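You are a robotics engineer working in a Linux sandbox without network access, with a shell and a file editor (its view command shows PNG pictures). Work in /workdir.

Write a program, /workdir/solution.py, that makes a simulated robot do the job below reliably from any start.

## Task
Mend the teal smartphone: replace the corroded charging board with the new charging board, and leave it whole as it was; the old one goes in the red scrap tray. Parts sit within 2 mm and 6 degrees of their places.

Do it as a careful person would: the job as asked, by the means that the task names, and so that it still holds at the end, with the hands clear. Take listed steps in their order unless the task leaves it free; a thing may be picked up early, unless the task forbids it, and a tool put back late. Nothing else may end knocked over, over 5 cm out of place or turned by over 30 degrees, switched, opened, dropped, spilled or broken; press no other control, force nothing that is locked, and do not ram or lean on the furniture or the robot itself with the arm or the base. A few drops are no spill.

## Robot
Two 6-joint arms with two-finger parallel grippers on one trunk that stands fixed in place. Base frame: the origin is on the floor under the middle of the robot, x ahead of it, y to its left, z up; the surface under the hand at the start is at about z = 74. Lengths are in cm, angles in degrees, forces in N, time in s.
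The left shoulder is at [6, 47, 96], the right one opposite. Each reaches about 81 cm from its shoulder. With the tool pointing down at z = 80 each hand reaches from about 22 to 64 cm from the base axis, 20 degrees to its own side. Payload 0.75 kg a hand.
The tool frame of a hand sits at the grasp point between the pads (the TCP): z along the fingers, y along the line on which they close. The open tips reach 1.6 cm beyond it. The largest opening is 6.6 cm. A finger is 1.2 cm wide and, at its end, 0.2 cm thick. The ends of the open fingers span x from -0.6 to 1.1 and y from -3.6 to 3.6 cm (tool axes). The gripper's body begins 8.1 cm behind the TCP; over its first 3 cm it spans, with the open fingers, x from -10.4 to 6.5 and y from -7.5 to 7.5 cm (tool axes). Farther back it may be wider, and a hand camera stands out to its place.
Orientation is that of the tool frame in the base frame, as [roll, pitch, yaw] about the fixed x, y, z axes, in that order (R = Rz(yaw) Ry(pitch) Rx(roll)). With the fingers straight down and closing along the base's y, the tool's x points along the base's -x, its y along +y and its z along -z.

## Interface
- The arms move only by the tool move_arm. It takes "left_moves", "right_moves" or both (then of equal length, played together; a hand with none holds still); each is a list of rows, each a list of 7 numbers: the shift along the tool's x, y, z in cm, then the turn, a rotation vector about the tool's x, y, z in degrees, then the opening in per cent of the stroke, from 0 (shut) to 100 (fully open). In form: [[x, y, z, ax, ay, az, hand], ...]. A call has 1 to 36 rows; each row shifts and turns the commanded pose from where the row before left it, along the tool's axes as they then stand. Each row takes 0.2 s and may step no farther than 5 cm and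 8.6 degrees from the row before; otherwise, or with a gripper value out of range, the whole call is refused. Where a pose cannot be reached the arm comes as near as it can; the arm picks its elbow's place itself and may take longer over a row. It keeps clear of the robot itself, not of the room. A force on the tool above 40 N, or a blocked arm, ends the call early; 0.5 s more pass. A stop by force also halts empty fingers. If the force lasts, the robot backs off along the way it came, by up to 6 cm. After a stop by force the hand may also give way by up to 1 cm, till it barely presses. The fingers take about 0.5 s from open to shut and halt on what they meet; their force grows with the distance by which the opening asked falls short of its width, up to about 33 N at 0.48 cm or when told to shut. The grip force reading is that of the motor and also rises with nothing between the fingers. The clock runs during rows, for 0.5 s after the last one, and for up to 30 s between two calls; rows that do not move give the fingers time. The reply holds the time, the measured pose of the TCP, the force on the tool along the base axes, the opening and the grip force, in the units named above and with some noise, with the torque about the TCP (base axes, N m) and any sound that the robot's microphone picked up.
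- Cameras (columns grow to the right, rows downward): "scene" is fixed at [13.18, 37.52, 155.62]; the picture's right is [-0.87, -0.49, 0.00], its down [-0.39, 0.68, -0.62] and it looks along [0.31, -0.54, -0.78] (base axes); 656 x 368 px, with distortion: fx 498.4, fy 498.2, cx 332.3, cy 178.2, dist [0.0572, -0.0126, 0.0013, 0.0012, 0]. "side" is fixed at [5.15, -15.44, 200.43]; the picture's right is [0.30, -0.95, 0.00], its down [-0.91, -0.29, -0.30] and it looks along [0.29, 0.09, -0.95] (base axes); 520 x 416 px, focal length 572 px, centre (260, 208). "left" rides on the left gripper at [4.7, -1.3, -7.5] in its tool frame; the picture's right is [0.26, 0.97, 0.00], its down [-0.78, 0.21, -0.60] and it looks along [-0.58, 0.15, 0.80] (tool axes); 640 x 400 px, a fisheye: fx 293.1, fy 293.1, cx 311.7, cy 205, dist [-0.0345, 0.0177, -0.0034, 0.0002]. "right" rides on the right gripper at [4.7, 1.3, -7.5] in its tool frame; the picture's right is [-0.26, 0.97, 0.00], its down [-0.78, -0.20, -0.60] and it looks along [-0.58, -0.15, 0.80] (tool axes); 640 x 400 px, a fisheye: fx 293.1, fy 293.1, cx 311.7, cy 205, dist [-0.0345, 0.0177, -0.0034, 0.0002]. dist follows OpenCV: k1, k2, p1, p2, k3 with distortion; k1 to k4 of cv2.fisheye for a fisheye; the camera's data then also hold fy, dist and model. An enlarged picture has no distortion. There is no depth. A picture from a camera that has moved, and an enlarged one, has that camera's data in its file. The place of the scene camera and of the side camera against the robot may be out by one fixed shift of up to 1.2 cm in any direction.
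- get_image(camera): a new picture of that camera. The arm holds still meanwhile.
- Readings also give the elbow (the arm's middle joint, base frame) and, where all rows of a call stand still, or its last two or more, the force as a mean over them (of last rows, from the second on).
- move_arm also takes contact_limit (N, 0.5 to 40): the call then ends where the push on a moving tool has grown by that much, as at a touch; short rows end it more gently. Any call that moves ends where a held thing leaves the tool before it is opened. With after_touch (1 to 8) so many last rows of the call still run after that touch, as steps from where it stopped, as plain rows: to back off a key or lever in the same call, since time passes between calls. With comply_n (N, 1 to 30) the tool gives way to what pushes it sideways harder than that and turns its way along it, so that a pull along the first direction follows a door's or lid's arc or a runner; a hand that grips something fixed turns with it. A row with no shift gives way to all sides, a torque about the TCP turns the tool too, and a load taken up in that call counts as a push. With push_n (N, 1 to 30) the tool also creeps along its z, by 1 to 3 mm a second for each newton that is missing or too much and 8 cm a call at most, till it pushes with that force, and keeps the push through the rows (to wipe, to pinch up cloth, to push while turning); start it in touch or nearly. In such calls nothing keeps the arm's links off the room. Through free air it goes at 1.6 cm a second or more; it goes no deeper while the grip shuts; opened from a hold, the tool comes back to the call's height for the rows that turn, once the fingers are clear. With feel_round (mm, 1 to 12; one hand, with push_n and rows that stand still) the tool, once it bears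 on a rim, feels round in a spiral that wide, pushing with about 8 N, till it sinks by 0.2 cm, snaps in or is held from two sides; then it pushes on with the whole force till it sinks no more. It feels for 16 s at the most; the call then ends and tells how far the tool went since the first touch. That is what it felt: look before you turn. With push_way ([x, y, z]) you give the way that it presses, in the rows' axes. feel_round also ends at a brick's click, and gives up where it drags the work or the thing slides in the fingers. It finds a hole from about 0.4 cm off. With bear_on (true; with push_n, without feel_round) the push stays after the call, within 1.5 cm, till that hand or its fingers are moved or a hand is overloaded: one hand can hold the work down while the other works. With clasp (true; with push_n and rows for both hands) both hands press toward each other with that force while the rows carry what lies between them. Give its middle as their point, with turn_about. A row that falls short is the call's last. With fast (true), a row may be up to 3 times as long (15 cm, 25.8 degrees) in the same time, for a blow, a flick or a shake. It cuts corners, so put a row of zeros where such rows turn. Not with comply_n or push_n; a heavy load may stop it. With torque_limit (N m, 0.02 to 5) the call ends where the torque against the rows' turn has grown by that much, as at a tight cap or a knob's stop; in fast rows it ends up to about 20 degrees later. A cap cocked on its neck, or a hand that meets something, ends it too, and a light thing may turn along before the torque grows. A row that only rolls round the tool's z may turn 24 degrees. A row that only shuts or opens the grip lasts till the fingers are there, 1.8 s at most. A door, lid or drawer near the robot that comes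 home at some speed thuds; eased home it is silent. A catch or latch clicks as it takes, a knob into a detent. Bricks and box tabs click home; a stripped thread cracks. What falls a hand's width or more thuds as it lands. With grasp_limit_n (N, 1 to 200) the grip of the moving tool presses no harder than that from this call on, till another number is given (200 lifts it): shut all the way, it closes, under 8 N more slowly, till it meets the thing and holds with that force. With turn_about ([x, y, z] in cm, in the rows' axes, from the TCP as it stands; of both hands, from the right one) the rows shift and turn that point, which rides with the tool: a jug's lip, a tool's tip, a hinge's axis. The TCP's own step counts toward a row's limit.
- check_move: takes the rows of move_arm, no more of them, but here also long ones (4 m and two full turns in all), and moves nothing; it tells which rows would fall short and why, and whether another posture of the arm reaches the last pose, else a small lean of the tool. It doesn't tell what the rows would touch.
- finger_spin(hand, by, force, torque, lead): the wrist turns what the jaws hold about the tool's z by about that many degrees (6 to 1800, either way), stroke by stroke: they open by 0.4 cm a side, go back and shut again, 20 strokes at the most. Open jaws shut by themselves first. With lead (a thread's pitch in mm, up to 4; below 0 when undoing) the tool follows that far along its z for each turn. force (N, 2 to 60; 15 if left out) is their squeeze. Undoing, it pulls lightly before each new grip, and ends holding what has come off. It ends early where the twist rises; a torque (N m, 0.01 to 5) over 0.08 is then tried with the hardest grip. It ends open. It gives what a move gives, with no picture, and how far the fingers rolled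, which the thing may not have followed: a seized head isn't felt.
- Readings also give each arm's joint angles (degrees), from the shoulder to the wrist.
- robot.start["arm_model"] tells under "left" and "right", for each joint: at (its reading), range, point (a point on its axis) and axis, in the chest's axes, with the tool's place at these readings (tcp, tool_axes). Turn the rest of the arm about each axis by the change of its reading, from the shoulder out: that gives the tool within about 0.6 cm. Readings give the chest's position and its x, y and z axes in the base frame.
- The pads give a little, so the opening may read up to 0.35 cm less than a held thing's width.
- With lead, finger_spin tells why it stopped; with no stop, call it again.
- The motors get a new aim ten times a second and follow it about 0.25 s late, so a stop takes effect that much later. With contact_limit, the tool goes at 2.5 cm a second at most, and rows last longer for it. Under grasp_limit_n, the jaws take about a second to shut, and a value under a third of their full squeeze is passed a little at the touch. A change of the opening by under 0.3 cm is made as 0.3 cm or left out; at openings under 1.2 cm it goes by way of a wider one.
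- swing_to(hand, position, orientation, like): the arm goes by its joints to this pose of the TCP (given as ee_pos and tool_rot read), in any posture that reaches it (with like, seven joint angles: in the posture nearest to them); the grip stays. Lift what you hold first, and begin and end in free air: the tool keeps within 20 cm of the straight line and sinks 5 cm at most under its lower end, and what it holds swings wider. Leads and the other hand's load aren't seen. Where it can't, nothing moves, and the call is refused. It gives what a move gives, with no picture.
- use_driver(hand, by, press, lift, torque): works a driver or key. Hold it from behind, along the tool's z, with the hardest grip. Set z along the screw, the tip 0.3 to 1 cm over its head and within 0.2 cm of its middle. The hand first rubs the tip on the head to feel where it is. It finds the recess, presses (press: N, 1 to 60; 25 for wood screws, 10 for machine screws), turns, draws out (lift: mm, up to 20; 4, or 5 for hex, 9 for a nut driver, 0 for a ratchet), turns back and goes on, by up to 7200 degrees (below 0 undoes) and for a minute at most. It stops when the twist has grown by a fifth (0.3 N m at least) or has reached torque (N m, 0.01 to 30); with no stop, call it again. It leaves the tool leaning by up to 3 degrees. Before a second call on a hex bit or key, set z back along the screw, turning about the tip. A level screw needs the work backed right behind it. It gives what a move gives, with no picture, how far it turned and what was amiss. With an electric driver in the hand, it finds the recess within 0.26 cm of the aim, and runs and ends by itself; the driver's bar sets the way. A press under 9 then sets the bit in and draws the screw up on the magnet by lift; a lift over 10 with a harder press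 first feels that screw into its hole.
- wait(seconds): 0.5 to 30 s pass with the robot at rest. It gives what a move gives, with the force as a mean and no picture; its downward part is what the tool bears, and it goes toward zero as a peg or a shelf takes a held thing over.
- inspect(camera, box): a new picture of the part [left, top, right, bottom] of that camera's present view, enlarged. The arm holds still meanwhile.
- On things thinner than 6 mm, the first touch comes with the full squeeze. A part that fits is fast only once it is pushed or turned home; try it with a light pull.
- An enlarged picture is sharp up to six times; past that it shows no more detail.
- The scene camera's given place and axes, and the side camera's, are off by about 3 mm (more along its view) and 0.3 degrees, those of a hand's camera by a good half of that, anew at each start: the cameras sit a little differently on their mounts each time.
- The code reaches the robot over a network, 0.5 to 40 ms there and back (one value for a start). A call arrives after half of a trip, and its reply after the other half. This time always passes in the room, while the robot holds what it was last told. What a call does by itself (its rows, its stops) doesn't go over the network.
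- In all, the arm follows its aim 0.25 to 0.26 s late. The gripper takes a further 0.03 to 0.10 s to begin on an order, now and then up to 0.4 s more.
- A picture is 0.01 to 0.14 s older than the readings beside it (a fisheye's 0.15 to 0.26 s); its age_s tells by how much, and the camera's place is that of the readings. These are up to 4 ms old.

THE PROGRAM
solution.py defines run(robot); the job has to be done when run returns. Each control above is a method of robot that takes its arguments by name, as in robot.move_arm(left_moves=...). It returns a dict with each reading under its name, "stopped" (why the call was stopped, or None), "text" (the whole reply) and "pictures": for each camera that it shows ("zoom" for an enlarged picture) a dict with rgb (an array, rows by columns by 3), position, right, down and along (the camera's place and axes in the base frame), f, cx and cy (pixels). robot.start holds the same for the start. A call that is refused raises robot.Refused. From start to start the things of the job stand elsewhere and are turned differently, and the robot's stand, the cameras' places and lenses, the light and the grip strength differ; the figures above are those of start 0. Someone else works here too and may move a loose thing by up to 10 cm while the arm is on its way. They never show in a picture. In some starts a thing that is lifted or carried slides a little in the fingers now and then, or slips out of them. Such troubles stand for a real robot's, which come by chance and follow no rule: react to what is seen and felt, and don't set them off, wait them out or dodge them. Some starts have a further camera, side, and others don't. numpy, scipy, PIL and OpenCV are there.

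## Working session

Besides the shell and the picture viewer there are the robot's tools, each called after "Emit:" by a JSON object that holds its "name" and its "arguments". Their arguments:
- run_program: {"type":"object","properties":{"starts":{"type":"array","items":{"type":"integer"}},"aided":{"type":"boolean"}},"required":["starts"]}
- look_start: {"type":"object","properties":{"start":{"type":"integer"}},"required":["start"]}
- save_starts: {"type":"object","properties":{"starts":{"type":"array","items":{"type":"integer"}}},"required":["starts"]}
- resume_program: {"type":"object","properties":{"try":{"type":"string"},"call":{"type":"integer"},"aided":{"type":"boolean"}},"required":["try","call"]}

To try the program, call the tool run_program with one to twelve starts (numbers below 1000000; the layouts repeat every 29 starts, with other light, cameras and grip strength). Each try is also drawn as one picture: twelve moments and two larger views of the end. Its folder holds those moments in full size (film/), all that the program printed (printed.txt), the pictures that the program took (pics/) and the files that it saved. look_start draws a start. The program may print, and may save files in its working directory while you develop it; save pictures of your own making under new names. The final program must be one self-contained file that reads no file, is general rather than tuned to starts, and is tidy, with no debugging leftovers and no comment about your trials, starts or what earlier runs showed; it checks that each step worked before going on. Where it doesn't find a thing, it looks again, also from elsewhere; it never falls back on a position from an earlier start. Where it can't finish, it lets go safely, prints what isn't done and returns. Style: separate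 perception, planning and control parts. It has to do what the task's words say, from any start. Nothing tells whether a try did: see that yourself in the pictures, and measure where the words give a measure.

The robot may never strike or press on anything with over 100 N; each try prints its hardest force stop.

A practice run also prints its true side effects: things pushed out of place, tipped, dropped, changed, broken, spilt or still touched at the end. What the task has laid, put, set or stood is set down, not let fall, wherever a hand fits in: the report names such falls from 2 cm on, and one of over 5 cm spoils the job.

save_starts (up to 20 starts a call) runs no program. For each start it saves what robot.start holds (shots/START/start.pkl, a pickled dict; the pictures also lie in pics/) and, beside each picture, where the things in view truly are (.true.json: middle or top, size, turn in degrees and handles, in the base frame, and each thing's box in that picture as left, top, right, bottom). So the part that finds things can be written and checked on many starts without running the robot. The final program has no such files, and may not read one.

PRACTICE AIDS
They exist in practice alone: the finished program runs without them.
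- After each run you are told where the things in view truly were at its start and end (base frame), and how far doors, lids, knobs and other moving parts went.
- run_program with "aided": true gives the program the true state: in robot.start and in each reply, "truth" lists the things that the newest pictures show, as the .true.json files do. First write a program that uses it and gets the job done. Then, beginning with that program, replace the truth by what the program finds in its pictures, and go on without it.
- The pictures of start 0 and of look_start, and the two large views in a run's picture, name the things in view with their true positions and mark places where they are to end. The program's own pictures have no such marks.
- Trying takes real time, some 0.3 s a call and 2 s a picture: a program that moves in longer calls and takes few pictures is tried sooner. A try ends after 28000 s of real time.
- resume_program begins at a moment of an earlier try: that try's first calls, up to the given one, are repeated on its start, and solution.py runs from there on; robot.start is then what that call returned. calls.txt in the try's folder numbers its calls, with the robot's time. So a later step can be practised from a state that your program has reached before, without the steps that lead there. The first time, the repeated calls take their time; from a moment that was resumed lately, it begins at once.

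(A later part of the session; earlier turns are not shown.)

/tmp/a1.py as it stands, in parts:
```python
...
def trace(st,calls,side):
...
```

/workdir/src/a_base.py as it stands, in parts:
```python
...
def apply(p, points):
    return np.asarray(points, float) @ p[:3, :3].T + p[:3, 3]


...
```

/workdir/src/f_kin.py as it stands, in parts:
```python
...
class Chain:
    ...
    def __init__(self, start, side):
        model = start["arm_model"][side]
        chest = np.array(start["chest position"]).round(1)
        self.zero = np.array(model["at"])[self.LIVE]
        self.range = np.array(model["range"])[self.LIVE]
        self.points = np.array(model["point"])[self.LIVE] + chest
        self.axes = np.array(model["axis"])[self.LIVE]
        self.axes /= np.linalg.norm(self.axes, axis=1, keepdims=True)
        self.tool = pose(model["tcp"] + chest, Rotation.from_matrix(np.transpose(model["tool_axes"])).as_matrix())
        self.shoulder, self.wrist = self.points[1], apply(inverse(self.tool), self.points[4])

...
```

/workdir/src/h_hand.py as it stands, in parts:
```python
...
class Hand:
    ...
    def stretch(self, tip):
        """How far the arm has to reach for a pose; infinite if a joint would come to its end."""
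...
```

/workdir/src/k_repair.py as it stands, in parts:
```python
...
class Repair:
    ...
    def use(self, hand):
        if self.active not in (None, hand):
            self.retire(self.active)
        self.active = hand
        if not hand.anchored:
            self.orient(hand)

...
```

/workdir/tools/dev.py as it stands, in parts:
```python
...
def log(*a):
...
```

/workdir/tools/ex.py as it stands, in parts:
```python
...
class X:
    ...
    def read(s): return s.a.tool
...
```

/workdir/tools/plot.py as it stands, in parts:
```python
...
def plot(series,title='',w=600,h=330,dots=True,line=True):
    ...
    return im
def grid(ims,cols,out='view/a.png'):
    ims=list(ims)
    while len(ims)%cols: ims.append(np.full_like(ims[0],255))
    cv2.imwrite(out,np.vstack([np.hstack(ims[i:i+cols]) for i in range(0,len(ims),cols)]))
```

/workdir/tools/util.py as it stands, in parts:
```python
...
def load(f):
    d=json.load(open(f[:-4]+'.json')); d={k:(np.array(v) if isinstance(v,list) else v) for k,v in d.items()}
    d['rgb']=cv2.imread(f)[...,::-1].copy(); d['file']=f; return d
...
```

```bash
cd /workdir && cat src/k_repair.py tools/dev.py tools/mk.sh tools/pv.py
```

```text
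def find_holder(robot):
    """The holder's pose in the base frame, and the fixed cameras' views in the holder's frame."""
    body, found = PHONE_IN_HOLDER, []
    for name, picture in robot.start["pictures"].items():
        view, fixed, best = View(picture), name not in ("left", "right"), (0.0, None)
        slack = 0.5 if fixed else 3.0
        for place in likely_places(view, body, 75.4, np.array([42.0, 0.0]), 30, count=2):
            result = fit(view, [(body, place)], [], [], place, [1.5, 1.5, 0.6 * slack, slack, slack, 5], 2.0, 5)
            for option in (result.motion @ place, half_turned(body, result.motion @ place)):
                score = likeness(view, body, option) * result.support
                if score > best[0]:
                    best = score, option
        if best[0] > 0.15:
            found.append((best[0] + 0.5 * fixed, best[1], view if fixed else None))
    if not found:
        raise Trouble("the phone in its holder is not to be seen")
    holder = max(found, key=lambda entry: entry[0])[1]
    views = []
    for _, place, view in found:
        if view and np.linalg.norm((place - holder)[:3, 3]) < 3:
            view.pose = inverse(pose(place[:3, 3], yaw=yaw_of(holder))) @ view.pose
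            views.append(view)
    return pose(holder[:3, 3], yaw=yaw_of(holder)), views


class Repair:
    """The steps of the job."""

    def __init__(self, robot):
        self.robot, self.bench, self.space = robot, Bench(), FreeSpace()
        self.hands, self.active = [], None

    def steps(self):
        bench = self.bench
        return ([("look over the bench", self.survey, ())]
                + [(f"take out the {part.name}", self.take_out, (part,)) for part in bench.stack[::-1]]
                + [("put the corroded board in the scrap tray", self.scrap, (bench.old,))]
                + [(f"fit the {part.name}", self.install, (part,)) for part in [bench.new, *bench.stack]])

    # ---- getting about

    def retire(self, hand):
        """Take a hand up and to its own side, out of the other's way."""
        if hand.tip[2, 3] < 8:
            hand.rise(8 - hand.tip[2, 3], pace=2.0)
        hand.arm.opening = 100.0
        shoulder = hand.arm.chain.shoulder
        hand.arm.follow(hand.arm.line(pose(shoulder * [1, 0.8, 1] + [30, 0, 0], attitude()), 4.0), rest=2)

    def use(self, hand):
        if self.active not in (None, hand):
            self.retire(self.active)
        self.active = hand
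        if not hand.anchored:
            self.orient(hand)

    def vantage(self, hand, point, height, yaw=0.0):
        """A pose in reach from which the camera looks down on a point, or on the bench as near to it as can be."""
        tip = pose([*point[:2], height], attitude(yaw))
        toward = (apply(hand.base, hand.arm.chain.shoulder) - tip[:3, 3]) * [1, 1, 0]
        for _ in range(40):
            if hand.arm.chain.stretch(hand.tool_for(tip)) < REACH:
                break
            tip[:3, 3] += toward / np.linalg.norm(toward)
        return tip

    def orient(self, hand):
        """Find the holder with a hand's camera for the first time."""
        bench = self.bench
        hand.arm.opening = 100.0
        for point, height in (((-5, 0), 14), ((-8, 0), 18), ((-3, 0), 10)):
            hand.travel(self.vantage(hand, point, height), height)
            hand.calibrate()
            view = hand.look()
            body = Body([solid for thing in [bench.holder, *bench.phone()] for solid in thing.body.solids])
            for place in likely_places(view, body, 0.0, np.zeros(2), 8, count=2, yaws=range(-12, 13, 4)):
                hand.correct(place)
                view.pose = hand.camera
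                if bench.anchor(hand, view, reach=1.2) and bench.anchor(hand, view, reach=0.4):
                    hand.anchored = True
                    return view
                hand.correct(inverse(place))
                view.pose = hand.camera
        raise Trouble(f"the {hand.side} hand's camera does not find the holder")

    def search(self, hand, thing, lifts, near):
        """Look for a thing from one place after another."""
        for offset in ((0, 0), (-8, 0), (0, 9), (0, -9), (7, 0), (-9, 9), (-9, -9)):
            hand.arm.opening = hand.arm.opening if self.holding(hand) else 100.0
            hand.travel(self.vantage(hand, near[:2] + offset, 8), 6)
            score, place = self.bench.identify(hand, hand.look(), thing, lifts, near[:2] + offset, 14)
            log("search", thing.name, score, place)  # DEV
            if score > 0.45:
                thing.place, thing.seated = place, False
                return
        raise Trouble(f"the {thing.name} is not to be seen")

    def holding(self, hand):
        return next((thing for thing in self.bench.things if thing.hand is hand), None)

    # ---- the steps

    def survey(self):
        bench = self.bench
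        holder, views = find_holder(self.robot)
        right, left = (Hand(self.robot, side, holder) for side in ("right", "left"))
        middle = pose(rotation=attitude())
        self.hands = [left, right] if left.stretch(middle) < right.stretch(middle) - 2 else [right, left]
        self.retire(self.hands[1])
        self.active = self.hands[0]
        views = [self.orient(self.active), *views]
        for view in views:
            self.space.add(view)
        for thing, lifts in ((bench.tray, [0.0]), (bench.new, [-0.6])):
            score, thing.place = max((bench.identify(self.active, view, thing, lifts, np.zeros(2), 26) for view in views),
                                     key=lambda entry: entry[0])
            log("survey", thing.name, score, thing.place)  # DEV
            if score < 0.55:
                thing.place = None
                self.search(self.active, thing, lifts, np.array([0.0, 10.0]))
        bench.pad.place = bench.new.place.copy()
        for part in sorted(bench.stack, key=lambda part: -np.prod((part.body.high - part.body.low)[:2])):
            self.spot_for(part, [(self.active, easiest_lean(self.active, part, [part.place])[0])])

    def spot_for(self, part, reachers):
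        self.space.spots.pop(part, None)
        place = self.space.find(part, self.bench.things, reachers, np.array([-10.0, 0.0]))
        if place is None:
            raise Trouble(f"there is no room on the bench for the {part.name}")
        self.space.spots[part] = place
        log("spot", part.name, apply(place, part.body.middle), yaw_of(place), [lean for _, lean in reachers])  # DEV
        return place

    def take_out(self, part):
        hand, spot = self.hands[0], self.space.spots[part]
        self.pick(hand, part, easiest_lean(hand, part, [part.place, spot])[0])
        self.set_down(hand, part, spot)

    def bring(self, part, hand, goal):
        """Get a part into a hand that is to take it to a goal; the other hand passes it over if need be."""
        lean, excess = easiest_lean(hand, part, [part.place, goal])
        if excess > 0.5 or abs(lean) > max(10, abs(easiest_lean(hand, part, [goal])[0])):
            other = next(other for other in self.hands if other is not hand)
            first, other_excess = easiest_lean(other, part, [part.place])
            if other_excess < max(excess, 0.5):
                lean = easiest_lean(hand, part, [goal])[0]
                spot = self.spot_for(part, [(other, first), (hand, lean)])
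                self.pick(other, part, first)
                self.set_down(other, part, spot)
        self.pick(hand, part, lean)
        self.space.spots.pop(part, None)

    def tray_plan(self, part, hands, lean=None):
        options = []
        for hand in hands:
            for cost, place in places_in_tray(self.bench.tray, part):
                for tried in LEANS[:7] if lean is None else [lean]:
                    stretch = hand.arm.chain.stretch(hand.tool_for(place @ part.hold(tried)))
                    options.append((cost + abs(tried) / 5 + 5 * max(stretch - REACH, 0) + 6 * (hand is not self.hands[0]),
                                    hand, place, tried))
        options.sort(key=lambda option: option[0])
        for _, hand, place, tried in options:
            if hand.stretch(place @ part.hold(tried)) < REACH + 2:
                return hand, place
        raise Trouble("the scrap tray is out of reach")

    def scrap(self, part):
        bench = self.bench
        hand, place = self.tray_plan(part, self.hands)
        self.bring(part, hand, place)
        hand.travel(raised(place, 3.2) @ inverse(part.in_hand), self.cruise(part))
        view = hand.look(apply(bench.tray.place, bench.tray.corners(1.0)))
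        if not bench.measure(hand, view, bench.tray, 1.5, 8):
            raise Trouble("the scrap tray is not where it was")
        place = self.tray_plan(part, [hand], self.lean)[1]
        self.set_down(hand, part, place)

    def install(self, part):
        hand = self.hands[0]
        self.bring(part, hand, self.bench.frame.place)
        self.seat(hand, part)
        for point in part.presses:
            self.press(hand, part, point)

    # ---- handling one part

    def cruise(self, part=None):
        """The height of the finger tips at which they, and a part in them, pass over everything."""
        top = max(apply(thing.pose, thing.corners())[:, 2].max() for thing in self.bench.things
                  if thing is not part and thing.pose is not None)
        return top + 1.2 + (part.grip[2] - part.body.low[2] if part else 0.3)

    def phone_view(self, hand):
        """A picture of the part of the phone round the fingers, by which the hand's pose is corrected."""
        middle = np.clip(hand.tip[:3, 3], [-4, -1, 0.5], [2, 1, 0.5])
        view = hand.look([middle + (x, y, 0) for x in (-4.2, 4.2) for y in (-4.6, 4.6)])
        if not self.bench.anchor(hand, view, 0.3 if hand.tip[2, 3] < 2.5 else 0.7):
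            raise Trouble("the holder is not to be seen")
        return view

    def watch(self, hand, part, reach):
        """Look at a part that is about to be taken."""
        if part.seated:
            return self.phone_view(hand) is not None
        view = hand.look(apply(part.place, part.corners(reach + 0.2)))
        return self.bench.measure(hand, view, part, reach, 10 * reach, rise=0.4 * reach, tilt=1.5 * reach)

    def pick(self, hand, part, lean):
        self.use(hand)
        hold, self.lean = part.hold(lean), lean
        play = part.play if part.seated else min(1.4, STROKE - part.width)
        hand.arm.opening = min(100.0, 100 * (part.width + play) / STROKE)
        clear = part.body.high[2] - part.grip[2] + 0.4
        hand.travel(raised(part.place @ hold, clear + 2.2), self.cruise())
        if not self.watch(hand, part, 1.0):
            raise Trouble(f"the {part.name} is not where it was")
        hand.go(raised(part.place @ hold, clear + 0.2), pace=1.0)
        points = [(0, sign * part.width / 2, 0) for sign in (-1, 1)]
        for height in (clear, clear, 0.0, 0.0, 0.0):
            hand.settle(raised(part.place @ hold, height), points, 0.12, 0.15 if height else 0.06, tries=3)
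            self.watch(hand, part, 0.3)
            error = (inverse(part.place @ part.hold(0)) @ hand.tip)[:3, 3] - (inverse(part.hold(0)) @ hold)[:3, 3]
            log("pick", part.name, height, error, hand)  # DEV
            if not height and abs(error[0]) < 0.2 and abs(error[1]) < 0.2 and abs(error[2]) < 0.1:
                break
        hand.grip(0, part.squeeze)
        log("grip", hand)  # DEV
        if abs(hand.arm.gap - (part.width - 0.1)) > 0.2:
            raise Trouble(f"the fingers did not close on the {part.name}")
        taken = step_of(inverse(part.place @ hold) @ hand.tip) * [1, 0, 1, 0, 1, 0]
        part.hand, part.in_hand, part.seated = hand, inverse(hold @ nudge(taken)), False
        start = hand.tip
        for height, pace in ((0.4, 0.12), (1.0, 0.2), (2.0, 0.35), (3.0, 0.5), (4.0, 0.5)):
            hand.go(raised(start, height), pace, learn=0.0)
            log("lift", height, hand)  # DEV
            if hand.tip[2, 3] - start[2, 3] > 0.6:
                return
        raise Trouble(f"the {part.name} does not come loose")

    def let_go(self, hand, part, opening):
        part.place, part.hand = part.pose, None
        hand.grip(opening)

    def set_down(self, hand, part, place):
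        tip = place @ inverse(part.in_hand)
        hand.travel(raised(tip, 1.2), self.cruise(part))
        hand.step(raised(tip, 0.3), learn=0.0)
        hand.step(raised(tip, -0.3), learn=0.0)
        log("set", part.name, hand)  # DEV
        self.let_go(hand, part, part.width + 1.2)
        hand.rise(0.8, pace=0.3)
        hand.rise(2.4, rest=2)
        if not self.watch(hand, part, 0.7):
            raise Trouble(f"the {part.name} is not where it was put")
        log("lies", part.name, part.middle, yaw_of(part.place), tilt_of(part.place))  # DEV

    def seat(self, hand, part):
        bench = self.bench
        hand.travel(raised(bench.frame.place @ inverse(part.in_hand), part.hover + 1.2), self.cruise(part))
        ends = part.corners()[part.corners()[:, 2] == part.body.low[2]]
        for attempt in range(14):
            view = self.phone_view(hand)
            bench.measure_phone(hand, view)
            if not bench.measure(hand, view, part, 0.4 if attempt == 0 else 0.15, 5 if attempt == 0 else 0, rise=0.06, tilt=1.0):
                raise Trouble(f"the {part.name} is not to be seen in the fingers")
            errors = apply(inverse(bench.frame.place) @ part.pose, ends) - ends
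            off, above = np.linalg.norm(errors[:, :2], axis=1).max(), errors[:, 2].mean() - part.hover
            log("seat", part.name, errors.mean(0), off, step_of(inverse(part.hold(self.lean)) @ inverse(part.in_hand)), hand)  # DEV
            if off < 0.06 + 0.004 * attempt and above < 0.12:
                break
            height = part.hover + (0.4 if attempt == 0 else 0.0)
            hand.settle(raised(bench.frame.place, height) @ inverse(part.in_hand), apply(part.in_hand, ends),
                        0.15 if attempt == 0 else 0.05, 0.1, tries=2 if attempt == 0 else 5)
        else:
            raise Trouble(f"the {part.name} cannot be lined up with its seat")
        self.let_go(hand, part, part.width + part.play)
        hand.rise(0.6, pace=0.2)
        hand.arm.opening = 100.0
        hand.rise(2.0, rest=2)
        part.place = bench.frame.place.copy()
        self.check_seat(hand, part)

    def check_seat(self, hand, part):
        bench = self.bench
        part.seated = False
        view = self.phone_view(hand)
        found = bench.measure(hand, view, part, 0.4, 6, rise=0.15, tilt=3.0)
        error = inverse(bench.frame.place) @ part.place
        log("check", part.name, found, apply(error, part.body.middle) - part.body.middle, turn_of(error[:3, :3]))  # DEV
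        part.seated = True

    def press(self, hand, part, point):
        spot = pose([*point, part.body.high[2]], attitude(0, self.lean))
        hand.travel(raised(spot, 1.5), self.cruise())
        hand.grip(0)
        self.phone_view(hand)
        hand.settle(raised(spot, 0.4), [(0, 0, 0)], 0.1, 0.15)
        for depth in (0.2, 0.8, 1.4, 2.0, 2.6):
            hand.go(raised(spot, -depth), 0.25, learn=0.0)
            log("press", depth, hand)  # DEV
            if "click" in hand.arm.heard:
                break
        hand.rise(0.8, pace=0.3)
        hand.arm.opening = 100.0
        hand.rise(2.0, rest=2)
        self.check_seat(hand, part)


import pickle,json,os,time,traceback
np.set_printoptions(precision=2,suppress=True,linewidth=220)
DEV={'n':0,'pic':0,'fits':[],'calls':[],'truth':{},'origin':None}
def P(*a):
    with open('out.txt','a') as f: print(*a,file=f)
def log(*a):
    out=[]
    for x in a:
        if isinstance(x,Hand):
            T=x.tip;x=f"| {x.side[0]} tip {T[:3,3]} F {x.arm.force.round(0)} gap {x.arm.gap} off {(x.arm.chain.solve(x.arm.aim,x.arm.joints)-x.arm.joints)[1:3].round(1)}"
        elif isinstance(x,np.ndarray) and x.shape==(4,4): x=f"{x[:3,3]} yaw {yaw_of(x):.1f}"
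        elif isinstance(x,float): x=round(x,2)
        out.append(x)
    P(DEV['n'],*out)
class Spy:
    def __init__(s,robot): s.r=robot; s.start=robot.start; s.Refused=robot.Refused
    def __getattr__(s,n):
        def f(**k):
            r=getattr(s.r,n)(**k); DEV['n']+=1; DEV['pic']+=len(r.get('pictures') or {})>0
            DEV['calls'].append((n,k,{a:b for a,b in r.items() if a!='pictures'}))
            for t in r.get('truth',[]): DEV['truth'][t['name']]=(DEV['n'],t)
            x=[l for l in r['text'].split('\n') if l.startswith(('heard','stopped','felt'))]
            if x or r.get('stopped'): P(DEV['n'],'  !!',x,r.get('stopped'))
            return r
        return f
def _names(L):
    g={id(v):k for k,v in globals().items() if isinstance(v,Body)};g.update({id(FINGERS[k]):k for k in(-1,1)})
    return [(g.get(id(b),'?'),p.copy()) for b,p in L]
_fit=fit
def fit(view,movers,others,vague,pivot,spread,reach=0.3,twist=0.0):
    t=time.process_time();r=_fit(view,movers,others,vague,pivot,spread,reach,twist)
    m=_names(movers);d=step_of(inverse(pivot)@r.motion@pivot)
    DEV['fits'].append(dict(call=DEV['n'],pose=view.pose.copy(),movers=m,others=_names(others),vague=_names(vague),pivot=pivot.copy(),spread=spread,reach=reach,twist=twist,motion=r.motion,support=r.support,count=r.count))
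    P(DEV['n'],f'    fit#{len(DEV["fits"])-1}',m[0][0],f'r{reach:.1f} {r.support:.2f}/{r.count}',d[:3],d[3:].round(1),f'{time.process_time()-t:.1f}s')
    return r
class Pk(pickle.Pickler):
    def persistent_id(s,o):
        if isinstance(o,Spy): return 'ROBOT'
        if isinstance(o,Body): return _names([(o,np.eye(4))])[0][0]
        if isinstance(o,type) and o.__name__ in('Repair','Bench','Hand','Arm','Chain','View','Thing','Part','FreeSpace'): return o.__name__
class Upk(pickle.Unpickler):
    def persistent_load(s,k): return s.robot if k=='ROBOT' else globals()[k]
SHORT={'white battery':'battery','square loudspeaker':'spk','charging coil':'coil','amber link cable':'cable','connector guard':'guard','corroded charging board':'old','teal back cover':'cover','new charging board':'new','smartphone frame':'frame','red scrap tray':'tray'}
def truth():
    o=[]
    for n,(c,t) in DEV['truth'].items():
        if n in SHORT and c>=DEV['n']-1:
            if DEV['origin'] is None and n=='smartphone frame': DEV['origin']=np.array([*t['centre'][:2],75.4])
            if DEV['origin'] is not None: o.append(f"{SHORT[n]} {(np.array(t['centre'])-DEV['origin']).round(1)} y{t['yaw']:.0f} t{t['tilt']} z{t['foot_top_z'][0]-75.4:.1f}")
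    if o: P('   T',' | '.join(o))
def run(robot):
    cfg=json.load(open('/workdir/dev.json'));robot=Spy(robot);first=0
    if cfg.get('resume') and robot.start['time_s']>1:
        u=Upk(open('/workdir/runs/'+cfg['resume'],'rb'));u.robot=robot;job,first,DEV['n'],DEV['origin']=u.load()
        fresh=Bench()
        for a,b in zip(job.bench.things,fresh.things):
            for k,v in b.__dict__.items():
                if k not in('place','hand','in_hand','seated') or k not in a.__dict__: a.__dict__[k]=v
        for k,v in Repair(robot).__dict__.items(): job.__dict__.setdefault(k,v)
    else: job=Repair(robot)
    t0=time.time()
    try:
        for i,(name,step,args) in enumerate(job.steps()):
            if i<first: continue
            if i>=cfg.get('stop',99): break
            Pk(open(f's{i}.pkl','wb')).dump((job,i,DEV['n'],DEV['origin']))
            P('=====',i,name,'call',DEV['n'],f'real {time.time()-t0:.0f} cpu {time.process_time():.0f}')
            job.attempt(step,*args) if hasattr(job,'attempt') else step(*args)
            truth()
        Pk(open(f's{i}.pkl' if i>=cfg.get('stop',99) else 'end.pkl','wb')).dump((job,i,DEV['n'],DEV['origin']))
        P('END call',DEV['n'],f'real {time.time()-t0:.0f}')
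        if hasattr(job,'finish') and 'stop' not in cfg: job.finish()
    except Exception as e:
        P('FAILED',traceback.format_exc()[-900:]);print('FAILED',repr(e));truth()
        if hasattr(job,'finish') and 'stop' not in cfg: job.finish()
    finally:
        pickle.dump(DEV,open('dev.pkl','wb'))
#!/bin/bash
cat src/[a-y]_*.py tools/dev.py $1 > solution.py
"""pv.py RUN call[:fit] ... : pictures of calls, with the overlay of a fit"""
exec(open('/workdir/tools/dv.py').read())
def pics(d):
    D=pickle.load(open(d+'/dev.pkl','rb'));n0=D['n']-len(D['calls'])
    cs=[n0+i+1 for i,c in enumerate(D['calls']) if c[0] in('inspect','get_image')]
    fs=[f for f in sorted(glob.glob(d+'/pics/*.png'),key=lambda f:int(os.path.basename(f).split('_')[0])) if not os.path.basename(f).startswith('000_')]
    return D,dict(zip(cs,fs[len(fs)-len(cs):]))
def body(n): return FINGERS[n] if n in(-1,1) else globals()[n]
def replay(D,F,k):
    f=D['fits'][k];v=View(load(F[f['call']]));v.pose=f['pose'];L=lambda key:[(body(n),p) for n,p in f[key] if n!='?']
    return v,f,L('movers'),L('others'),L('vague')
def drawn(v,mv,ot,vg,M,gain=1.3):
    c=inverse(v.pose);sc=[(b,c@M@p) for b,p in mv]+[(b,c@p) for b,p in ot+vg]
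    return overlay(v,sc,range(len(mv)),vague=list(range(len(mv)+len(ot),len(sc))),gain=gain)
if __name__=='__main__' and len(sys.argv)>2:
    d=sorted(glob.glob('/workdir/runs/'+sys.argv[1]+'*'))[0];D,F=pics(d);ims=[]
    for a in sys.argv[2:]:
        if a[0]=='f':
            v,f,mv,ot,vg=replay(D,F,int(a[1:]));im=drawn(v,mv,ot,vg,f['motion']);a+=' c%d'%f['call']
        else: im=(255*(cv2.imread(F[int(a)])/255.)**(1/1.3)).astype(np.uint8)
        cv2.putText(im,a,(5,22),0,0.8,(0,255,255),2);ims.append(im)
    n=len(ims);mont(ims,cols=min(n,3) if n<7 else 4,w=600 if n<7 else 450,h=600 if n<7 else 450)
```

```bash
cd /workdir && cat runs/020_start8/out.txt | cut -c1-200 | tail -120; cat /tmp/a1.py; cat tools/dv.py
```

```text
===== 0 look over the bench call 0 real 0 cpu 1
0     fit#0 PHONE_IN_HOLDER r2.0 0.75/900 [ 0.3  -0.89  0.07] [ 0.2 -0.   0.2] 0.2s
0     fit#1 PHONE_IN_HOLDER r2.0 0.73/900 [-0.5   0.5   0.05] [-0.1 -0.   6. ] 0.2s
0     fit#2 PHONE_IN_HOLDER r2.0 0.75/900 [-0.54 -0.13  0.88] [ 2.8  0.4 -3.4] 0.2s
0     fit#3 PHONE_IN_HOLDER r2.0 0.72/900 [0.54 0.12 0.87] [-2.7 -0.3 -3.4] 0.2s
0     fit#4 PHONE_IN_HOLDER r2.0 0.19/900 [ 0.53 -0.01 -0.55] [-0.8  0.4 -0.6] 0.2s
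0     fit#5 PHONE_IN_HOLDER r2.0 0.11/900 [ 0.24 -0.18 -0.28] [ 0.2  0.3 -2.6] 0.2s
0     fit#6 PHONE_IN_HOLDER r2.0 0.87/900 [ 0.01 -0.13  0.18] [-0.  -0.2 -0.1] 0.2s
0     fit#7 PHONE_IN_HOLDER r2.0 0.85/900 [-0.01  0.13  0.17] [ 0.   0.1 -0.1] 0.1s
3     fit#8 -1 r0.3 0.82/459 [-0.03 -0.1   0.2 ] [-0.1  0.1 -0.1] 0.0s
4     fit#9 HOLDER r1.2 0.89/527 [ 0.27 -0.08 -0.21] [1.8 0.8 2. ] 0.3s
4     fit#10 HOLDER r0.4 0.89/526 [-0.   -0.    0.01] [0.4 0.1 0. ] 0.1s
4     fit#11 TRAY r2.0 0.16/164 [-0.27  0.61  0.01] [ 0.  -0.  -0.1] 0.1s
4     fit#12 TRAY r2.0 0.16/164 [ 0.28 -0.62  0.01] [-0.   0.  -0.2] 0.1s
4     fit#13 TRAY r2.0 0.00/0 [0. 0. 0.] [0. 0. 0.] 0.0s
4     fit#14 TRAY r2.0 0.00/0 [0. 0. 0.] [0. 0. 0.] 0.0s
4     fit#15 TRAY r2.0 0.85/454 [ 0.08  0.09 -0.43] [-0.4  1.1  0.2] 0.1s
4     fit#16 TRAY r2.0 0.85/454 [-0.08 -0.09 -0.43] [ 0.5 -1.1  0.2] 0.1s
4     fit#17 TRAY r2.0 0.40/416 [-1.37 -1.65  0.02] [-0.1  0.3  5.7] 0.1s
4     fit#18 TRAY r2.0 0.40/416 [1.37 1.65 0.02] [ 0.1 -0.3  5.7] 0.1s
4     fit#19 TRAY r2.0 0.76/315 [ 0.09  0.14 -0.18] [0.6 0.1 0.2] 0.1s
4     fit#20 TRAY r2.0 0.76/315 [-0.09 -0.14 -0.18] [-0.6 -0.1  0.2] 0.1s
4     fit#21 TRAY r2.0 0.44/375 [-1.66 -0.48 -0.03] [ 0.1 -0.  -0. ] 0.1s
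4     fit#22 TRAY r2.0 0.44/375 [ 1.66  0.48 -0.03] [-0.1  0.  -0. ] 0.1s
4 survey scrap tray 0.77 [ 5.02 13.55 -0.43] yaw 90.2
4     fit#23 NEW_BOARD r0.8 0.77/462 [-0.02  0.13  0.01] [ 0.1 -0.  -0.1] 0.0s
4     fit#24 NEW_BOARD r0.8 0.30/364 [0.36 0.   0.07] [-0.1 -0.   1.1] 0.0s
4     fit#25 NEW_BOARD r0.8 0.23/327 [-0.28  0.    0.07] [0.1 0.1 1.2] 0.0s
4     fit#26 NEW_BOARD r0.8 0.31/481 [-0.06 -0.06  0.05] [0.1 0.1 4.5] 0.0s
4     fit#27 NEW_BOARD r0.8 0.86/371 [ 0.04 -0.03  0.08] [-0.2 -0.2 -0. ] 0.0s
4     fit#28 NEW_BOARD r0.8 0.71/400 [-0.02  0.14  0.1 ] [0.6 0.1 0. ] 0.0s
4     fit#29 NEW_BOARD r0.8 0.46/431 [ 0.23 -0.39 -0.1 ] [ 0.1 -0.   1.9] 0.0s
4     fit#30 NEW_BOARD r0.8 0.47/384 [ 0.1  -0.17  0.09] [-0.   0.  -3.3] 0.0s
4     fit#31 NEW_BOARD r0.8 0.95/450 [0.11 0.09 0.07] [ 0.2 -0.1  0.1] 0.0s
4     fit#32 NEW_BOARD r0.8 0.60/453 [-0.11 -0.18  0.03] [-0.1  0.   0. ] 0.0s
4     fit#33 NEW_BOARD r0.8 0.33/402 [ 0.25 -0.08  0.02] [-0.   0.   0.7] 0.0s
4     fit#34 NEW_BOARD r0.8 0.42/417 [ 0.04 -0.23  0.  ] [ 0.   0.1 -3.1] 0.0s
4 survey new board 0.7 [-0.85 12.6  -0.51] yaw -0.0
4 spot back cover [-17.     0.    -0.92] 0.0 [0]
4 spot battery [-12.75   7.75  -1.14] 0.0 [0]
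4 spot charging coil [-12.25  -8.    -1.12] 0.0 [0]
4 spot link cable [-19.5   -6.25  -1.15] 0.0 [0]
4 spot connector guard [-18.25   5.75  -1.2 ] 0.0 [0]
4 spot loudspeaker [-17.25   9.25  -1.05] 0.0 [0]
   T frame [0.  0.  0.6] y-90 t0 z0.0 | cover [0.  0.  0.9] y-90 t0 z0.5 | tray [ 4.7 14.  -0.3] y-90 t0 z-1.4
===== 1 take out the back cover call 4 real 33 cpu 23
6     fit#35 HOLDER r0.7 0.86/343 [ 0.17 -0.03  0.09] [ 0.1 -0.1 -0.4] 0.2s
10     fit#36 HOLDER r0.3 0.90/355 [ 0.01 -0.03  0.02] [-0.1 -0.  -0.1] 0.2s
10 pick back cover 1.17 [ 0.01  0.02 -1.22] | r tip [-1.51  0.02  1.87] F [-2. -2.  0.] gap 6.59 off [-0.2  0.4]
12     fit#37 HOLDER r0.3 0.88/363 [-0.01  0.   -0.  ] [-0. -0. -0.] 0.2s
12 pick back cover 1.17 [ 0.01  0.01 -1.22] | r tip [-1.51  0.01  1.87] F [-2. -1.  1.] gap 6.59 off [-0.4  0.3]
16     fit#38 HOLDER r0.3 0.88/337 [ 0.01 -0.03  0.01] [-0.   0.  -0.1] 0.2s
16 pick back cover 0.0 [-0.07  0.06  0.01] | r tip [-1.43  0.06  0.64] F [3. 2. 1.] gap 6.59 off [-0.4  0.1]
17 grip | r tip [-1.44  0.    0.63] F [-8. -7. -0.] gap 5.7 off [-0.4  0.1]
18   !! ['heard: pop'] None
18 lift 0.4 | r tip [-1.47 -0.03  0.96] F [ 4.  4. -7.] gap 5.7 off [-1.8  0.2]
19 lift 1.0 | r tip [-1.6  -0.12  1.3 ] F [ 0. -1. -9.] gap 5.7 off [-2.1  0.2]
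24 set back cover | r tip [-18.32  -0.1   -1.21] F [ 4.  1. 14.] gap 5.7 off [0.9 0.5]
28     fit#39 COVER r0.7 0.97/412 [-0.08 -0.02 -0.04] [-0.3  0.6  0.2] 0.1s
28 lies back cover [-16.96  -0.12  -0.93] 0.13 0.17
   T new [-5.8 12.5 -0.1] y-90 t0 z-0.3 | frame [0.  0.  0.6] y-90 t0 z0.0 | cover [-16.9   0.   -0.9] y-89 t0 z-1.4 | tray [ 4.7 14.  -0.3] y-90 t0 z-1.4 | old [-5.   0.   0.5] y-90 t0 z0.3
===== 2 take out the charging coil call 28 real 77 cpu 24
31     fit#40 HOLDER r0.7 0.86/900 [-0.01  0.01  0.  ] [0.2 0.3 0.1] 0.3s
36     fit#41 HOLDER r0.3 0.88/900 [-0.01  0.02  0.02] [ 0.1 -0.2 -0. ] 0.2s
36 pick charging coil 0.78 [ 0.12 -0.05 -0.72] | r tip [-0.92 -0.05  1.5 ] F [-4. -2. -3.] gap 5.79 off [-1.3  0.1]
38     fit#42 HOLDER r0.3 0.87/900 [-0. -0.  0.] [-0. -0.  0.] 0.2s
38 pick charging coil 0.78 [-0.    0.03 -0.77] | r tip [-0.8   0.03  1.55] F [ 4.  4. -4.] gap 5.79 off [-1.5  0.4]
42     fit#43 HOLDER r0.3 0.89/900 [ 0.03  0.01 -0.02] [-0.  -0.  -0.1] 0.2s
42 pick charging coil 0.0 [-0.07  0.08 -0.06] | r tip [-0.73  0.08  0.84] F [7. 5. 3.] gap 5.79 off [0.1 0.6]
43 grip | r tip [-0.79  0.03  0.8 ] F [-5. -4.  4.] gap 4.96 off [0.1 0.5]
44 lift 0.4 | r tip [-0.82 -0.08  0.92] F [21. 16. -7.] gap 4.96 off [-2.1  0.3]
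45 lift 1.0 | r tip [-0.97 -0.2   1.43] F [-0. -1. -8.] gap 4.96 off [-2.1  0. ]
50 set charging coil | r tip [-12.21  -8.    -1.14] F [ 0.  0. 11.] gap 4.96 off [1.  0.6]
54     fit#44 COIL r0.7 0.86/320 [-0.09  0.01 -0.03] [-0.6  0.5  0.2] 0.1s
54 lies charging coil [-12.31  -7.99  -1.09] 0.16 0.18
   T new [-5.8 12.5 -0.1] y-90 t0 z-0.3 | frame [0.  0.  0.6] y-90 t0 z0.0 | cover [-16.9   0.   -0.9] y-89 t0 z-1.4 | tray [ 4.7 14.  -0.3] y-90 t0 z-1.4 | old [-5.   0.   0.5] y-90 t0 z0.3 | battery
===== 3 take out the connector guard call 54 real 111 cpu 25
56     fit#45 HOLDER r0.7 0.81/900 [ 0.01 -0.11 -0.04] [-0.1 -0.2 -0.1] 0.2s
59     fit#46 HOLDER r0.3 0.86/740 [ 0.05 -0.    0.02] [ 0.1 -0.3 -0.1] 0.2s
59 pick connector guard 0.73 [-0.09  0.03 -0.81] | r tip [-4.97 -0.64  1.69] F [3. 2. 6.] gap 2.27 off [0.7 0.3]
61     fit#47 HOLDER r0.3 0.89/732 [-0.02 -0.01  0.02] [-0.   0.2 -0.1] 0.2s
61 pick connector guard 0.73 [-0.09  0.06 -0.78] | r tip [-4.94 -0.64  1.66] F [4. 2. 3.] gap 2.27 off [0.2 0.3]
63     fit#48 HOLDER r0.3 0.90/718 [ 0.03  0.01 -0.  ] [-0.  -0.5  0. ] 0.2s
63 pick connector guard 0.0 [-0.08  0.09 -0.  ] | r tip [-4.91 -0.63  0.88] F [2. 2. 7.] gap 2.27 off [0.6 0.4]
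64 grip | r tip [-5.   -0.51  0.85] F [-8. -6.  7.] gap 1.57 off [0.6 0.4]
65   !! ['heard: pop'] None
65 lift 0.4 | r tip [-5.19 -0.62  0.92] F [ 2.  1. -8.] gap 1.57 off [-2.   0.2]
66 lift 1.0 | r tip [-5.1  -0.56  1.71] F [10.  8. -6.] gap 1.57 off [-1.8  0.1]
71 set connector guard | r tip [-17.98   6.09  -0.44] F [ 3.  4. 23.] gap 1.57 off [1.6 0.8]
75     fit#49 GUARD r0.7 0.45/40 [ 0.64 -0.2  -0.  ] [ 0.   0.  -1.2] 0.0s
FAILED Traceback (most recent call last):
  File "solution.py", line 1361, in run
    job.attempt(step,*args) if hasattr(job,'attempt') else step(*args)
                                                           ~~~~^^^^^^^
  File "solution.py", line 1122, in take_out
    self.set_down(hand, part, spot)
    ~~~~~~~~~~~~~^^^^^^^^^^^^^^^^^^
  File "solution.py", line 1239, in set_down
    raise Trouble(f"the {part.name} is not where it was put")
<run_path>.Trouble: the connector guard is not where it was put

   T new [-5.8 12.5 -0.1] y-90 t0 z-0.3 | frame [0.  0.  0.6] y-90 t0 z0.0 | cover [-16.    6.9  -0.9] y-90 t0 z-1.4 | tray [ 4.7 14.  -0.3] y-90 t0 z-1.4 | old [-5.   0.   0.5] y-90 t0 z0.3 | battery
exec(open('tools/dv.py').read())
def trace(st,calls,side):
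    c=Chain(st,side);rd=lambda r:pose(r[side+'_ee_pos'],Rotation.from_euler('xyz',r[side+'_tool_rot'],degrees=True).as_matrix())
    aim=rd(st);q=c.solve(aim,np.array(st[side+'_joint angles'])[Chain.LIVE]);qa=q.copy();out=[]
    for n,k,r in calls:
        if n!='move_arm' or side+'_moves' not in k: continue
        A=[qa]
        for row in k[side+'_moves']:
            aim=aim@nudge(np.array(row[:6]))
            if any(row[:6]): A.append(c.solve(aim,A[-1]))
        qa=A[-1];q1=c.solve(rd(r),np.array(r[side+'_joint angles'])[Chain.LIVE])
        T,J=c.forward(q1);tau=np.degrees(J[:3].T@np.array(r[side+'_force']))/100+J[3:].T@np.array(r[side+'_ft_torque'])
        if len(A)>1: out.append(dict(off=qa-q1,dq=q1-q,da=A[-1]-A[-2],rows=len(A)-1,reach=c.stretch(T),z=T[2,3],tau=tau,gap=r[side+'_finger_gap']))
        q=q1
        if r['stopped']: aim=rd(r);qa=q1
    return out
if __name__=='__main__':
  st=pickle.load(open('shots/8/start.pkl','rb'))
  O=trace(st,pickle.load(open('runs/017_start8/log.pkl','rb'))[1],'right')+trace(st,pickle.load(open('runs/020_start8/dev.pkl','rb'))['calls'],'right')
  off,dq,da,tau=(np.array([o[k] for o in O]) for k in('off','dq','da','tau'));reach=np.array([o['reach'] for o in O]);rows=np.array([o['rows'] for o in O])
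  for j in range(6):
    for s in(1,-1):
        m=(s*dq[:,j]>0.1)&(s*da[:,j]>0)
        print(j,s,m.sum(),'off q',np.percentile(off[m,j],[10,25,50,75,90]).round(2),'tau',np.percentile(tau[m,j],[10,50,90]).round(2))
    print('   K',np.polyfit(off[:,j],tau[:,j],1).round(2),np.corrcoef(off[:,j],tau[:,j])[0,1].round(2))
  for s in (1,-1):
    m=(s*dq[:,1]>0.1)&(s*da[:,1]>0);print(np.c_[reach[m],off[m,1],dq[m,1],tau[m,1]][:40].round(1).tolist())
import sys,glob,os,json,pickle
sys.path.insert(0,'/workdir/tools')
from util import load,last,mont
for f in sorted(glob.glob('/workdir/src/[a-y]_*.py')): exec(compile(open(f).read(),f,'exec'))
np.set_printoptions(precision=3,suppress=True,linewidth=200)
def overlay(view,scene,targets,vague=(),gain=1.0,scale=1.0):
    im=(255*(view.rgb[...,::-1]/255.)**(1/gain)).astype(np.uint8).copy()
    if scale!=1: im=cv2.resize(im,None,fx=scale,fy=scale,interpolation=cv2.INTER_CUBIC)
    e=Edges(view,scene,targets,np.eye(4),0.05,limit=4000,vague=vague)
    if e.count:
        pl,s=e.nearest(np.zeros(e.count),1.0)
        for p,a,b in zip(e.pixels,pl,s):
            cv2.circle(im,tuple(int(round(x)) for x in ((p+0.5)*scale-0.5)*16),16,(0,255,0) if abs(a)<1.5 and b>0.3 else (0,0,255),-1,cv2.LINE_AA,4)
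    return im
def top(view,frame,z,xr,yr,s=60,grid=1.0,gain=1.0):
    xs=np.arange(xr[0],xr[1],1/s);ys=np.arange(yr[1],yr[0],-1/s)
    X,Y=np.meshgrid(xs,ys);P=np.stack([X,Y,np.full_like(X,z)],-1)
    u=view.project(apply(frame,P)).astype(np.float32)
    im=cv2.remap(view.rgb,u[...,0],u[...,1],cv2.INTER_CUBIC)[...,::-1].copy()
    if gain!=1: im=(255*(im/255.)**(1/gain)).astype(np.uint8)
    if grid:
        o=im.copy()
        gx=np.arange(np.ceil(xr[0]/grid)*grid,xr[1],grid);gy=np.arange(np.ceil(yr[0]/grid)*grid,yr[1],grid)
        for x in gx: k=int(round((x-xr[0])*s)); cv2.line(o,(k,0),(k,im.shape[0]),(0,255,255),1)
        for y in gy: k=int(round((yr[1]-y)*s)); cv2.line(o,(0,k),(im.shape[1],k),(0,255,255),1)
        im=cv2.addWeighted(im,0.75,o,0.25,0)
        for x in gx: cv2.putText(im,f'{x:.3g}' if abs(x)>1e-6 else '0',(int(round((x-xr[0])*s))+1,10),0,0.38,(0,255,255))
        for y in gy: cv2.putText(im,f'{y:.3g}' if abs(y)>1e-6 else '0',(0,int(round((yr[1]-y)*s))-2),0,0.38,(0,255,255))
    return im
def mount0(side):
    s=1 if side=='right' else -1
    R=np.c_[[-0.2555*s,0.9668,0],[-0.776,-0.205*s,-0.5965],[-0.5765,-0.1525*s,0.8026]]
    return pose([4.7,1.3*s,-7.5],Rotation.from_matrix(R).as_matrix())
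def fing(mount,gap): return [(FINGERS[s],inverse(mount)@pose([0,s*gap/2,0])) for s in(-1,1)]
def resample(body,like,spacing):
    out=[np.zeros((0,3))]
    for s,t in zip(body.solids,like.solids):
        for (a,b),(c,d) in zip(s.edges,t.edges):
            n=max(1,int(np.linalg.norm(d-c)/spacing)); out.append(a+np.outer((np.arange(n)+0.5)/n,b-a))
    return np.concatenate(out)
class Lite:
    def __init__(s,solids): s.solids=solids
def adjust(build,P,sig,groups,windows=(4,3,2,1.5,1.2,1.0),spacing=0.1,verbose=True,pose_spread=(1,1,1,5,5,5)):
    """build(P)->dict name->solids.  groups: dicts views, frame, movers [(name,pose)], others, vague, (spread,prior)"""
    P=dict(P);P0=dict(P);names=[n for n in P if sig.get(n,sig.get('*',0))>0];n=len(names)
    for g in groups: g.setdefault('prior',g['frame'].copy())
    for w in windows:
        B={k:Body(v,spacing) for k,v in build(P).items()}
        D={k:np.zeros((len(b.points),3,n)) for k,b in B.items()}
        for i,nm in enumerate(names):
            Q=dict(P);Q[nm]+=1e-3
            for k,v in build(Q).items(): D[k][:,:,i]=(resample(Lite(v),B[k],spacing)-B[k].points)*1e3
        N=n+6*len(groups);H=np.zeros((N,N));b=np.zeros(N);tot=fnd=0;rs=[]
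        for i,nm in enumerate(names): k=1/sig.get(nm,sig.get('*'))**2;H[i,i]+=k;b[i]+=k*(P0[nm]-P[nm])
        for gi,g in enumerate(groups):
            ix=np.r_[np.arange(n),n+6*gi+np.arange(6)];k=1/np.array(g.get('spread',pose_spread),float)**2
            H[ix[n:],ix[n:]]+=k;b[ix[n:]]-=k*step_of(inverse(g['prior'])@g['frame'])
            for vi,v in enumerate(g['views']):
                mv=g['movers'][vi] if isinstance(g['movers'],dict) else g['movers']
                vague=g.get('vague',[]);scene=[(B[m],g['frame']@p) for m,p in mv]+g.get('others',[])+vague
                e=Edges(v,scene,range(len(mv)),g['frame'],3*w/v.focal[0]*12,limit=2500,vague=list(range(len(scene)-len(vague),len(scene))))
                if e.count<5: continue
                sh,J=e.jacobian(g['frame']);pl,st=e.nearest(sh,w);r=pl-sh
                dP=np.concatenate([np.einsum('ij,njk->nik',p[:3,:3],D[m]) for m,p in mv])[e.index]
                A=np.c_[np.einsum('ni,nik->nk',J[:,:3],dP),J];wt=st*np.exp(-0.5*(r/w)**2)*(st>0.2)/(3*w)**2
                H[np.ix_(ix,ix)]+=A.T@(A*wt[:,None]);b[ix]+=A.T@(wt*r);tot+=e.count;ok=(abs(r)<1.5)&(st>0.3);fnd+=ok.sum();rs.append(r[ok])
        d=np.linalg.solve(H,b)
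        for i,nm in enumerate(names): P[nm]+=d[i]
        for gi,g in enumerate(groups): g['frame']=g['frame']@nudge(d[n+6*gi:n+6*gi+6])
    sd=np.sqrt(np.diag(np.linalg.inv(H)))
    if verbose:
        print('support',round(fnd/tot,3),tot,'rms',np.concatenate(rs).std().round(3))
        print('; '.join(f'{nm} {P[nm]:.3f}({sd[i]*1000:.0f})' for i,nm in enumerate(names)))
    return P
def shots(d):
    st,log=pickle.load(open(d+'/log.pkl','rb'))
    fs=sorted(glob.glob(d+'/pics/*zoom.png'));n=sum(1 for l in log if l[0]=='inspect');fs=fs[len(fs)-n:];out=[];k=0
    for i,(nm,a,r) in enumerate(log):
        if nm=='inspect':
            o=dict(file=fs[k],truth={t['name']:t for t in r.get('truth',[])},cam=a['camera']);k+=1
            if i+1<len(log) and log[i+1][0]=='note': o.update(log[i+1][1])
            out.append(o)
    return out
```

View /workdir/start0/pics/000_scene.png

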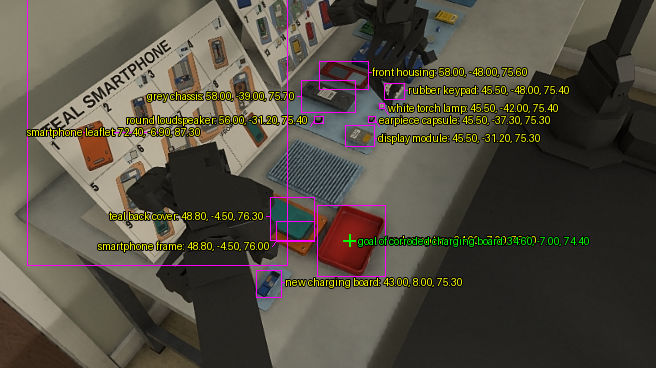

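```bash
cd /workdir && ls runs && cat > /tmp/a2.py <<'EOF'
exec(open('/tmp/a1.py').read().split("if __name__")[0].replace("reach=c.stretch(T)","reach=c.stretch(T),hr=np.linalg.norm((apply(T,c.wrist)-c.shoulder)[:2]),q=q1"))
O=[]
for d in sorted(glob.glob('runs/*_start*')):
    n=int(d.split('start')[1].split('_')[0])
    try:
        if os.path.exists(d+'/log.pkl'): st,calls=pickle.load(open(d+'/log.pkl','rb'))[:2]
        else: st,calls=pickle.load(open(f'shots/{n}/start.pkl','rb')),pickle.load(open(d+'/dev.pkl','rb'))['calls']
        if 'arm_model' not in st: st=pickle.load(open(f'shots/{n}/start.pkl','rb'))
        if calls[0][2].get('time_s',0)>40: continue
        for side in('left','right'):
            o=trace(st,calls,side)
            for x in o: x['run']=d+side[0]
            O+=o
    except Exception as e: print(d,repr(e)[:80])
off,dq,da,tau=(np.array([o[k] for o in O]) for k in('off','dq','da','tau'));hr=np.array([o['hr'] for o in O]);run=np.array([o['run'] for o in O])
for r in sorted(set(run)):
    for s in(1,-1):
        m=(s*dq[:,1]>0.1)&(s*da[:,1]>0)&(run==r)&(abs(off[:,1])<3)
        if m.sum()>3: print(r,s,m.sum(),'hr',np.percentile(hr[m],[10,50,90]).round(0),'off',np.percentile(off[m,1],[10,50,90]).round(2))
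import matplotlib;matplotlib.use('Agg');import matplotlib.pyplot as plt
f,a=plt.subplots(2,3,figsize=(15,8))
for j,ax in enumerate(a.ravel()):
    for s,c in((1,'r'),(-1,'b')):
        m=(s*dq[:,j]>0.1)&(s*da[:,j]>0);ax.plot(hr[m],off[m,j],c+'.')
    ax.set_ylim(-3,2);ax.grid()
plt.savefig('view/a.png',dpi=70)
EOF
python3 /tmp/a2.py
```

```text
003_start1
004_start1
005_start8
006_start8
007_start8
008_start8
009_start8
010_start8
011_start8
012_start8
013_start8
014_start8
015_start1
015_start2
015_start3
015_start4
015_start5
015_start6
016_start20
016_start37
016_start8
017_start8
018_start8
019_start8
020_start8
runs/003_start1 FileNotFoundError(2, 'No such file or directory')
runs/004_start1 FileNotFoundError(2, 'No such file or directory')
runs/005_start8 FileNotFoundError(2, 'No such file or directory')
runs/011_start8 FileNotFoundError(2, 'No such file or directory')
runs/012_start8 FileNotFoundError(2, 'No such file or directory')
runs/014_start8 FileNotFoundError(2, 'No such file or directory')
runs/015_start1 FileNotFoundError(2, 'No such file or directory')
runs/015_start2 FileNotFoundError(2, 'No such file or directory')
runs/015_start3 FileNotFoundError(2, 'No such file or directory')
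runs/015_start4 FileNotFoundError(2, 'No such file or directory')
runs/015_start5 FileNotFoundError(2, 'No such file or directory')
runs/015_start6 FileNotFoundError(2, 'No such file or directory')
runs/016_start20 FileNotFoundError(2, 'No such file or directory')
runs/016_start37 FileNotFoundError(2, 'No such file or directory')
runs/016_start8 FileNotFoundError(2, 'No such file or directory')
runs/006_start8r 1 9 hr [53. 53. 53.] off [-0.15  0.31  0.49]
runs/006_start8r -1 7 hr [53. 53. 53.] off [-2.28 -1.97 -1.28]
runs/007_start8r 1 4 hr [51. 52. 55.] off [-0.08  0.31  0.69]
runs/009_start8r 1 11 hr [53. 54. 54.] off [0.11 0.43 0.65]
runs/009_start8r -1 5 hr [54. 54. 54.] off [-2.26 -2.13 -1.45]
runs/010_start8r 1 19 hr [35. 54. 54.] off [0.21 0.6  0.93]
runs/010_start8r -1 12 hr [35. 54. 54.] off [-2.2  -1.91 -1.48]
runs/017_start8r 1 40 hr [38. 51. 54.] off [0.22 0.53 0.74]
runs/017_start8r -1 37 hr [40. 51. 54.] off [-2.21 -1.82 -1.4 ]
runs/020_start8r 1 20 hr [39. 49. 53.] off [0.23 0.47 0.7 ]
runs/020_start8r -1 18 hr [39. 44. 53.] off [-2.16 -1.85 -1.58]Traceback (most recent call last):
  File "/tmp/a2.py", line 20, in <module>
    import matplotlib;matplotlib.use('Agg');import matplotlib.pyplot as plt
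    ^^^^^^^^^^^^^^^^^
ModuleNotFoundError: No module named 'matplotlib'
```

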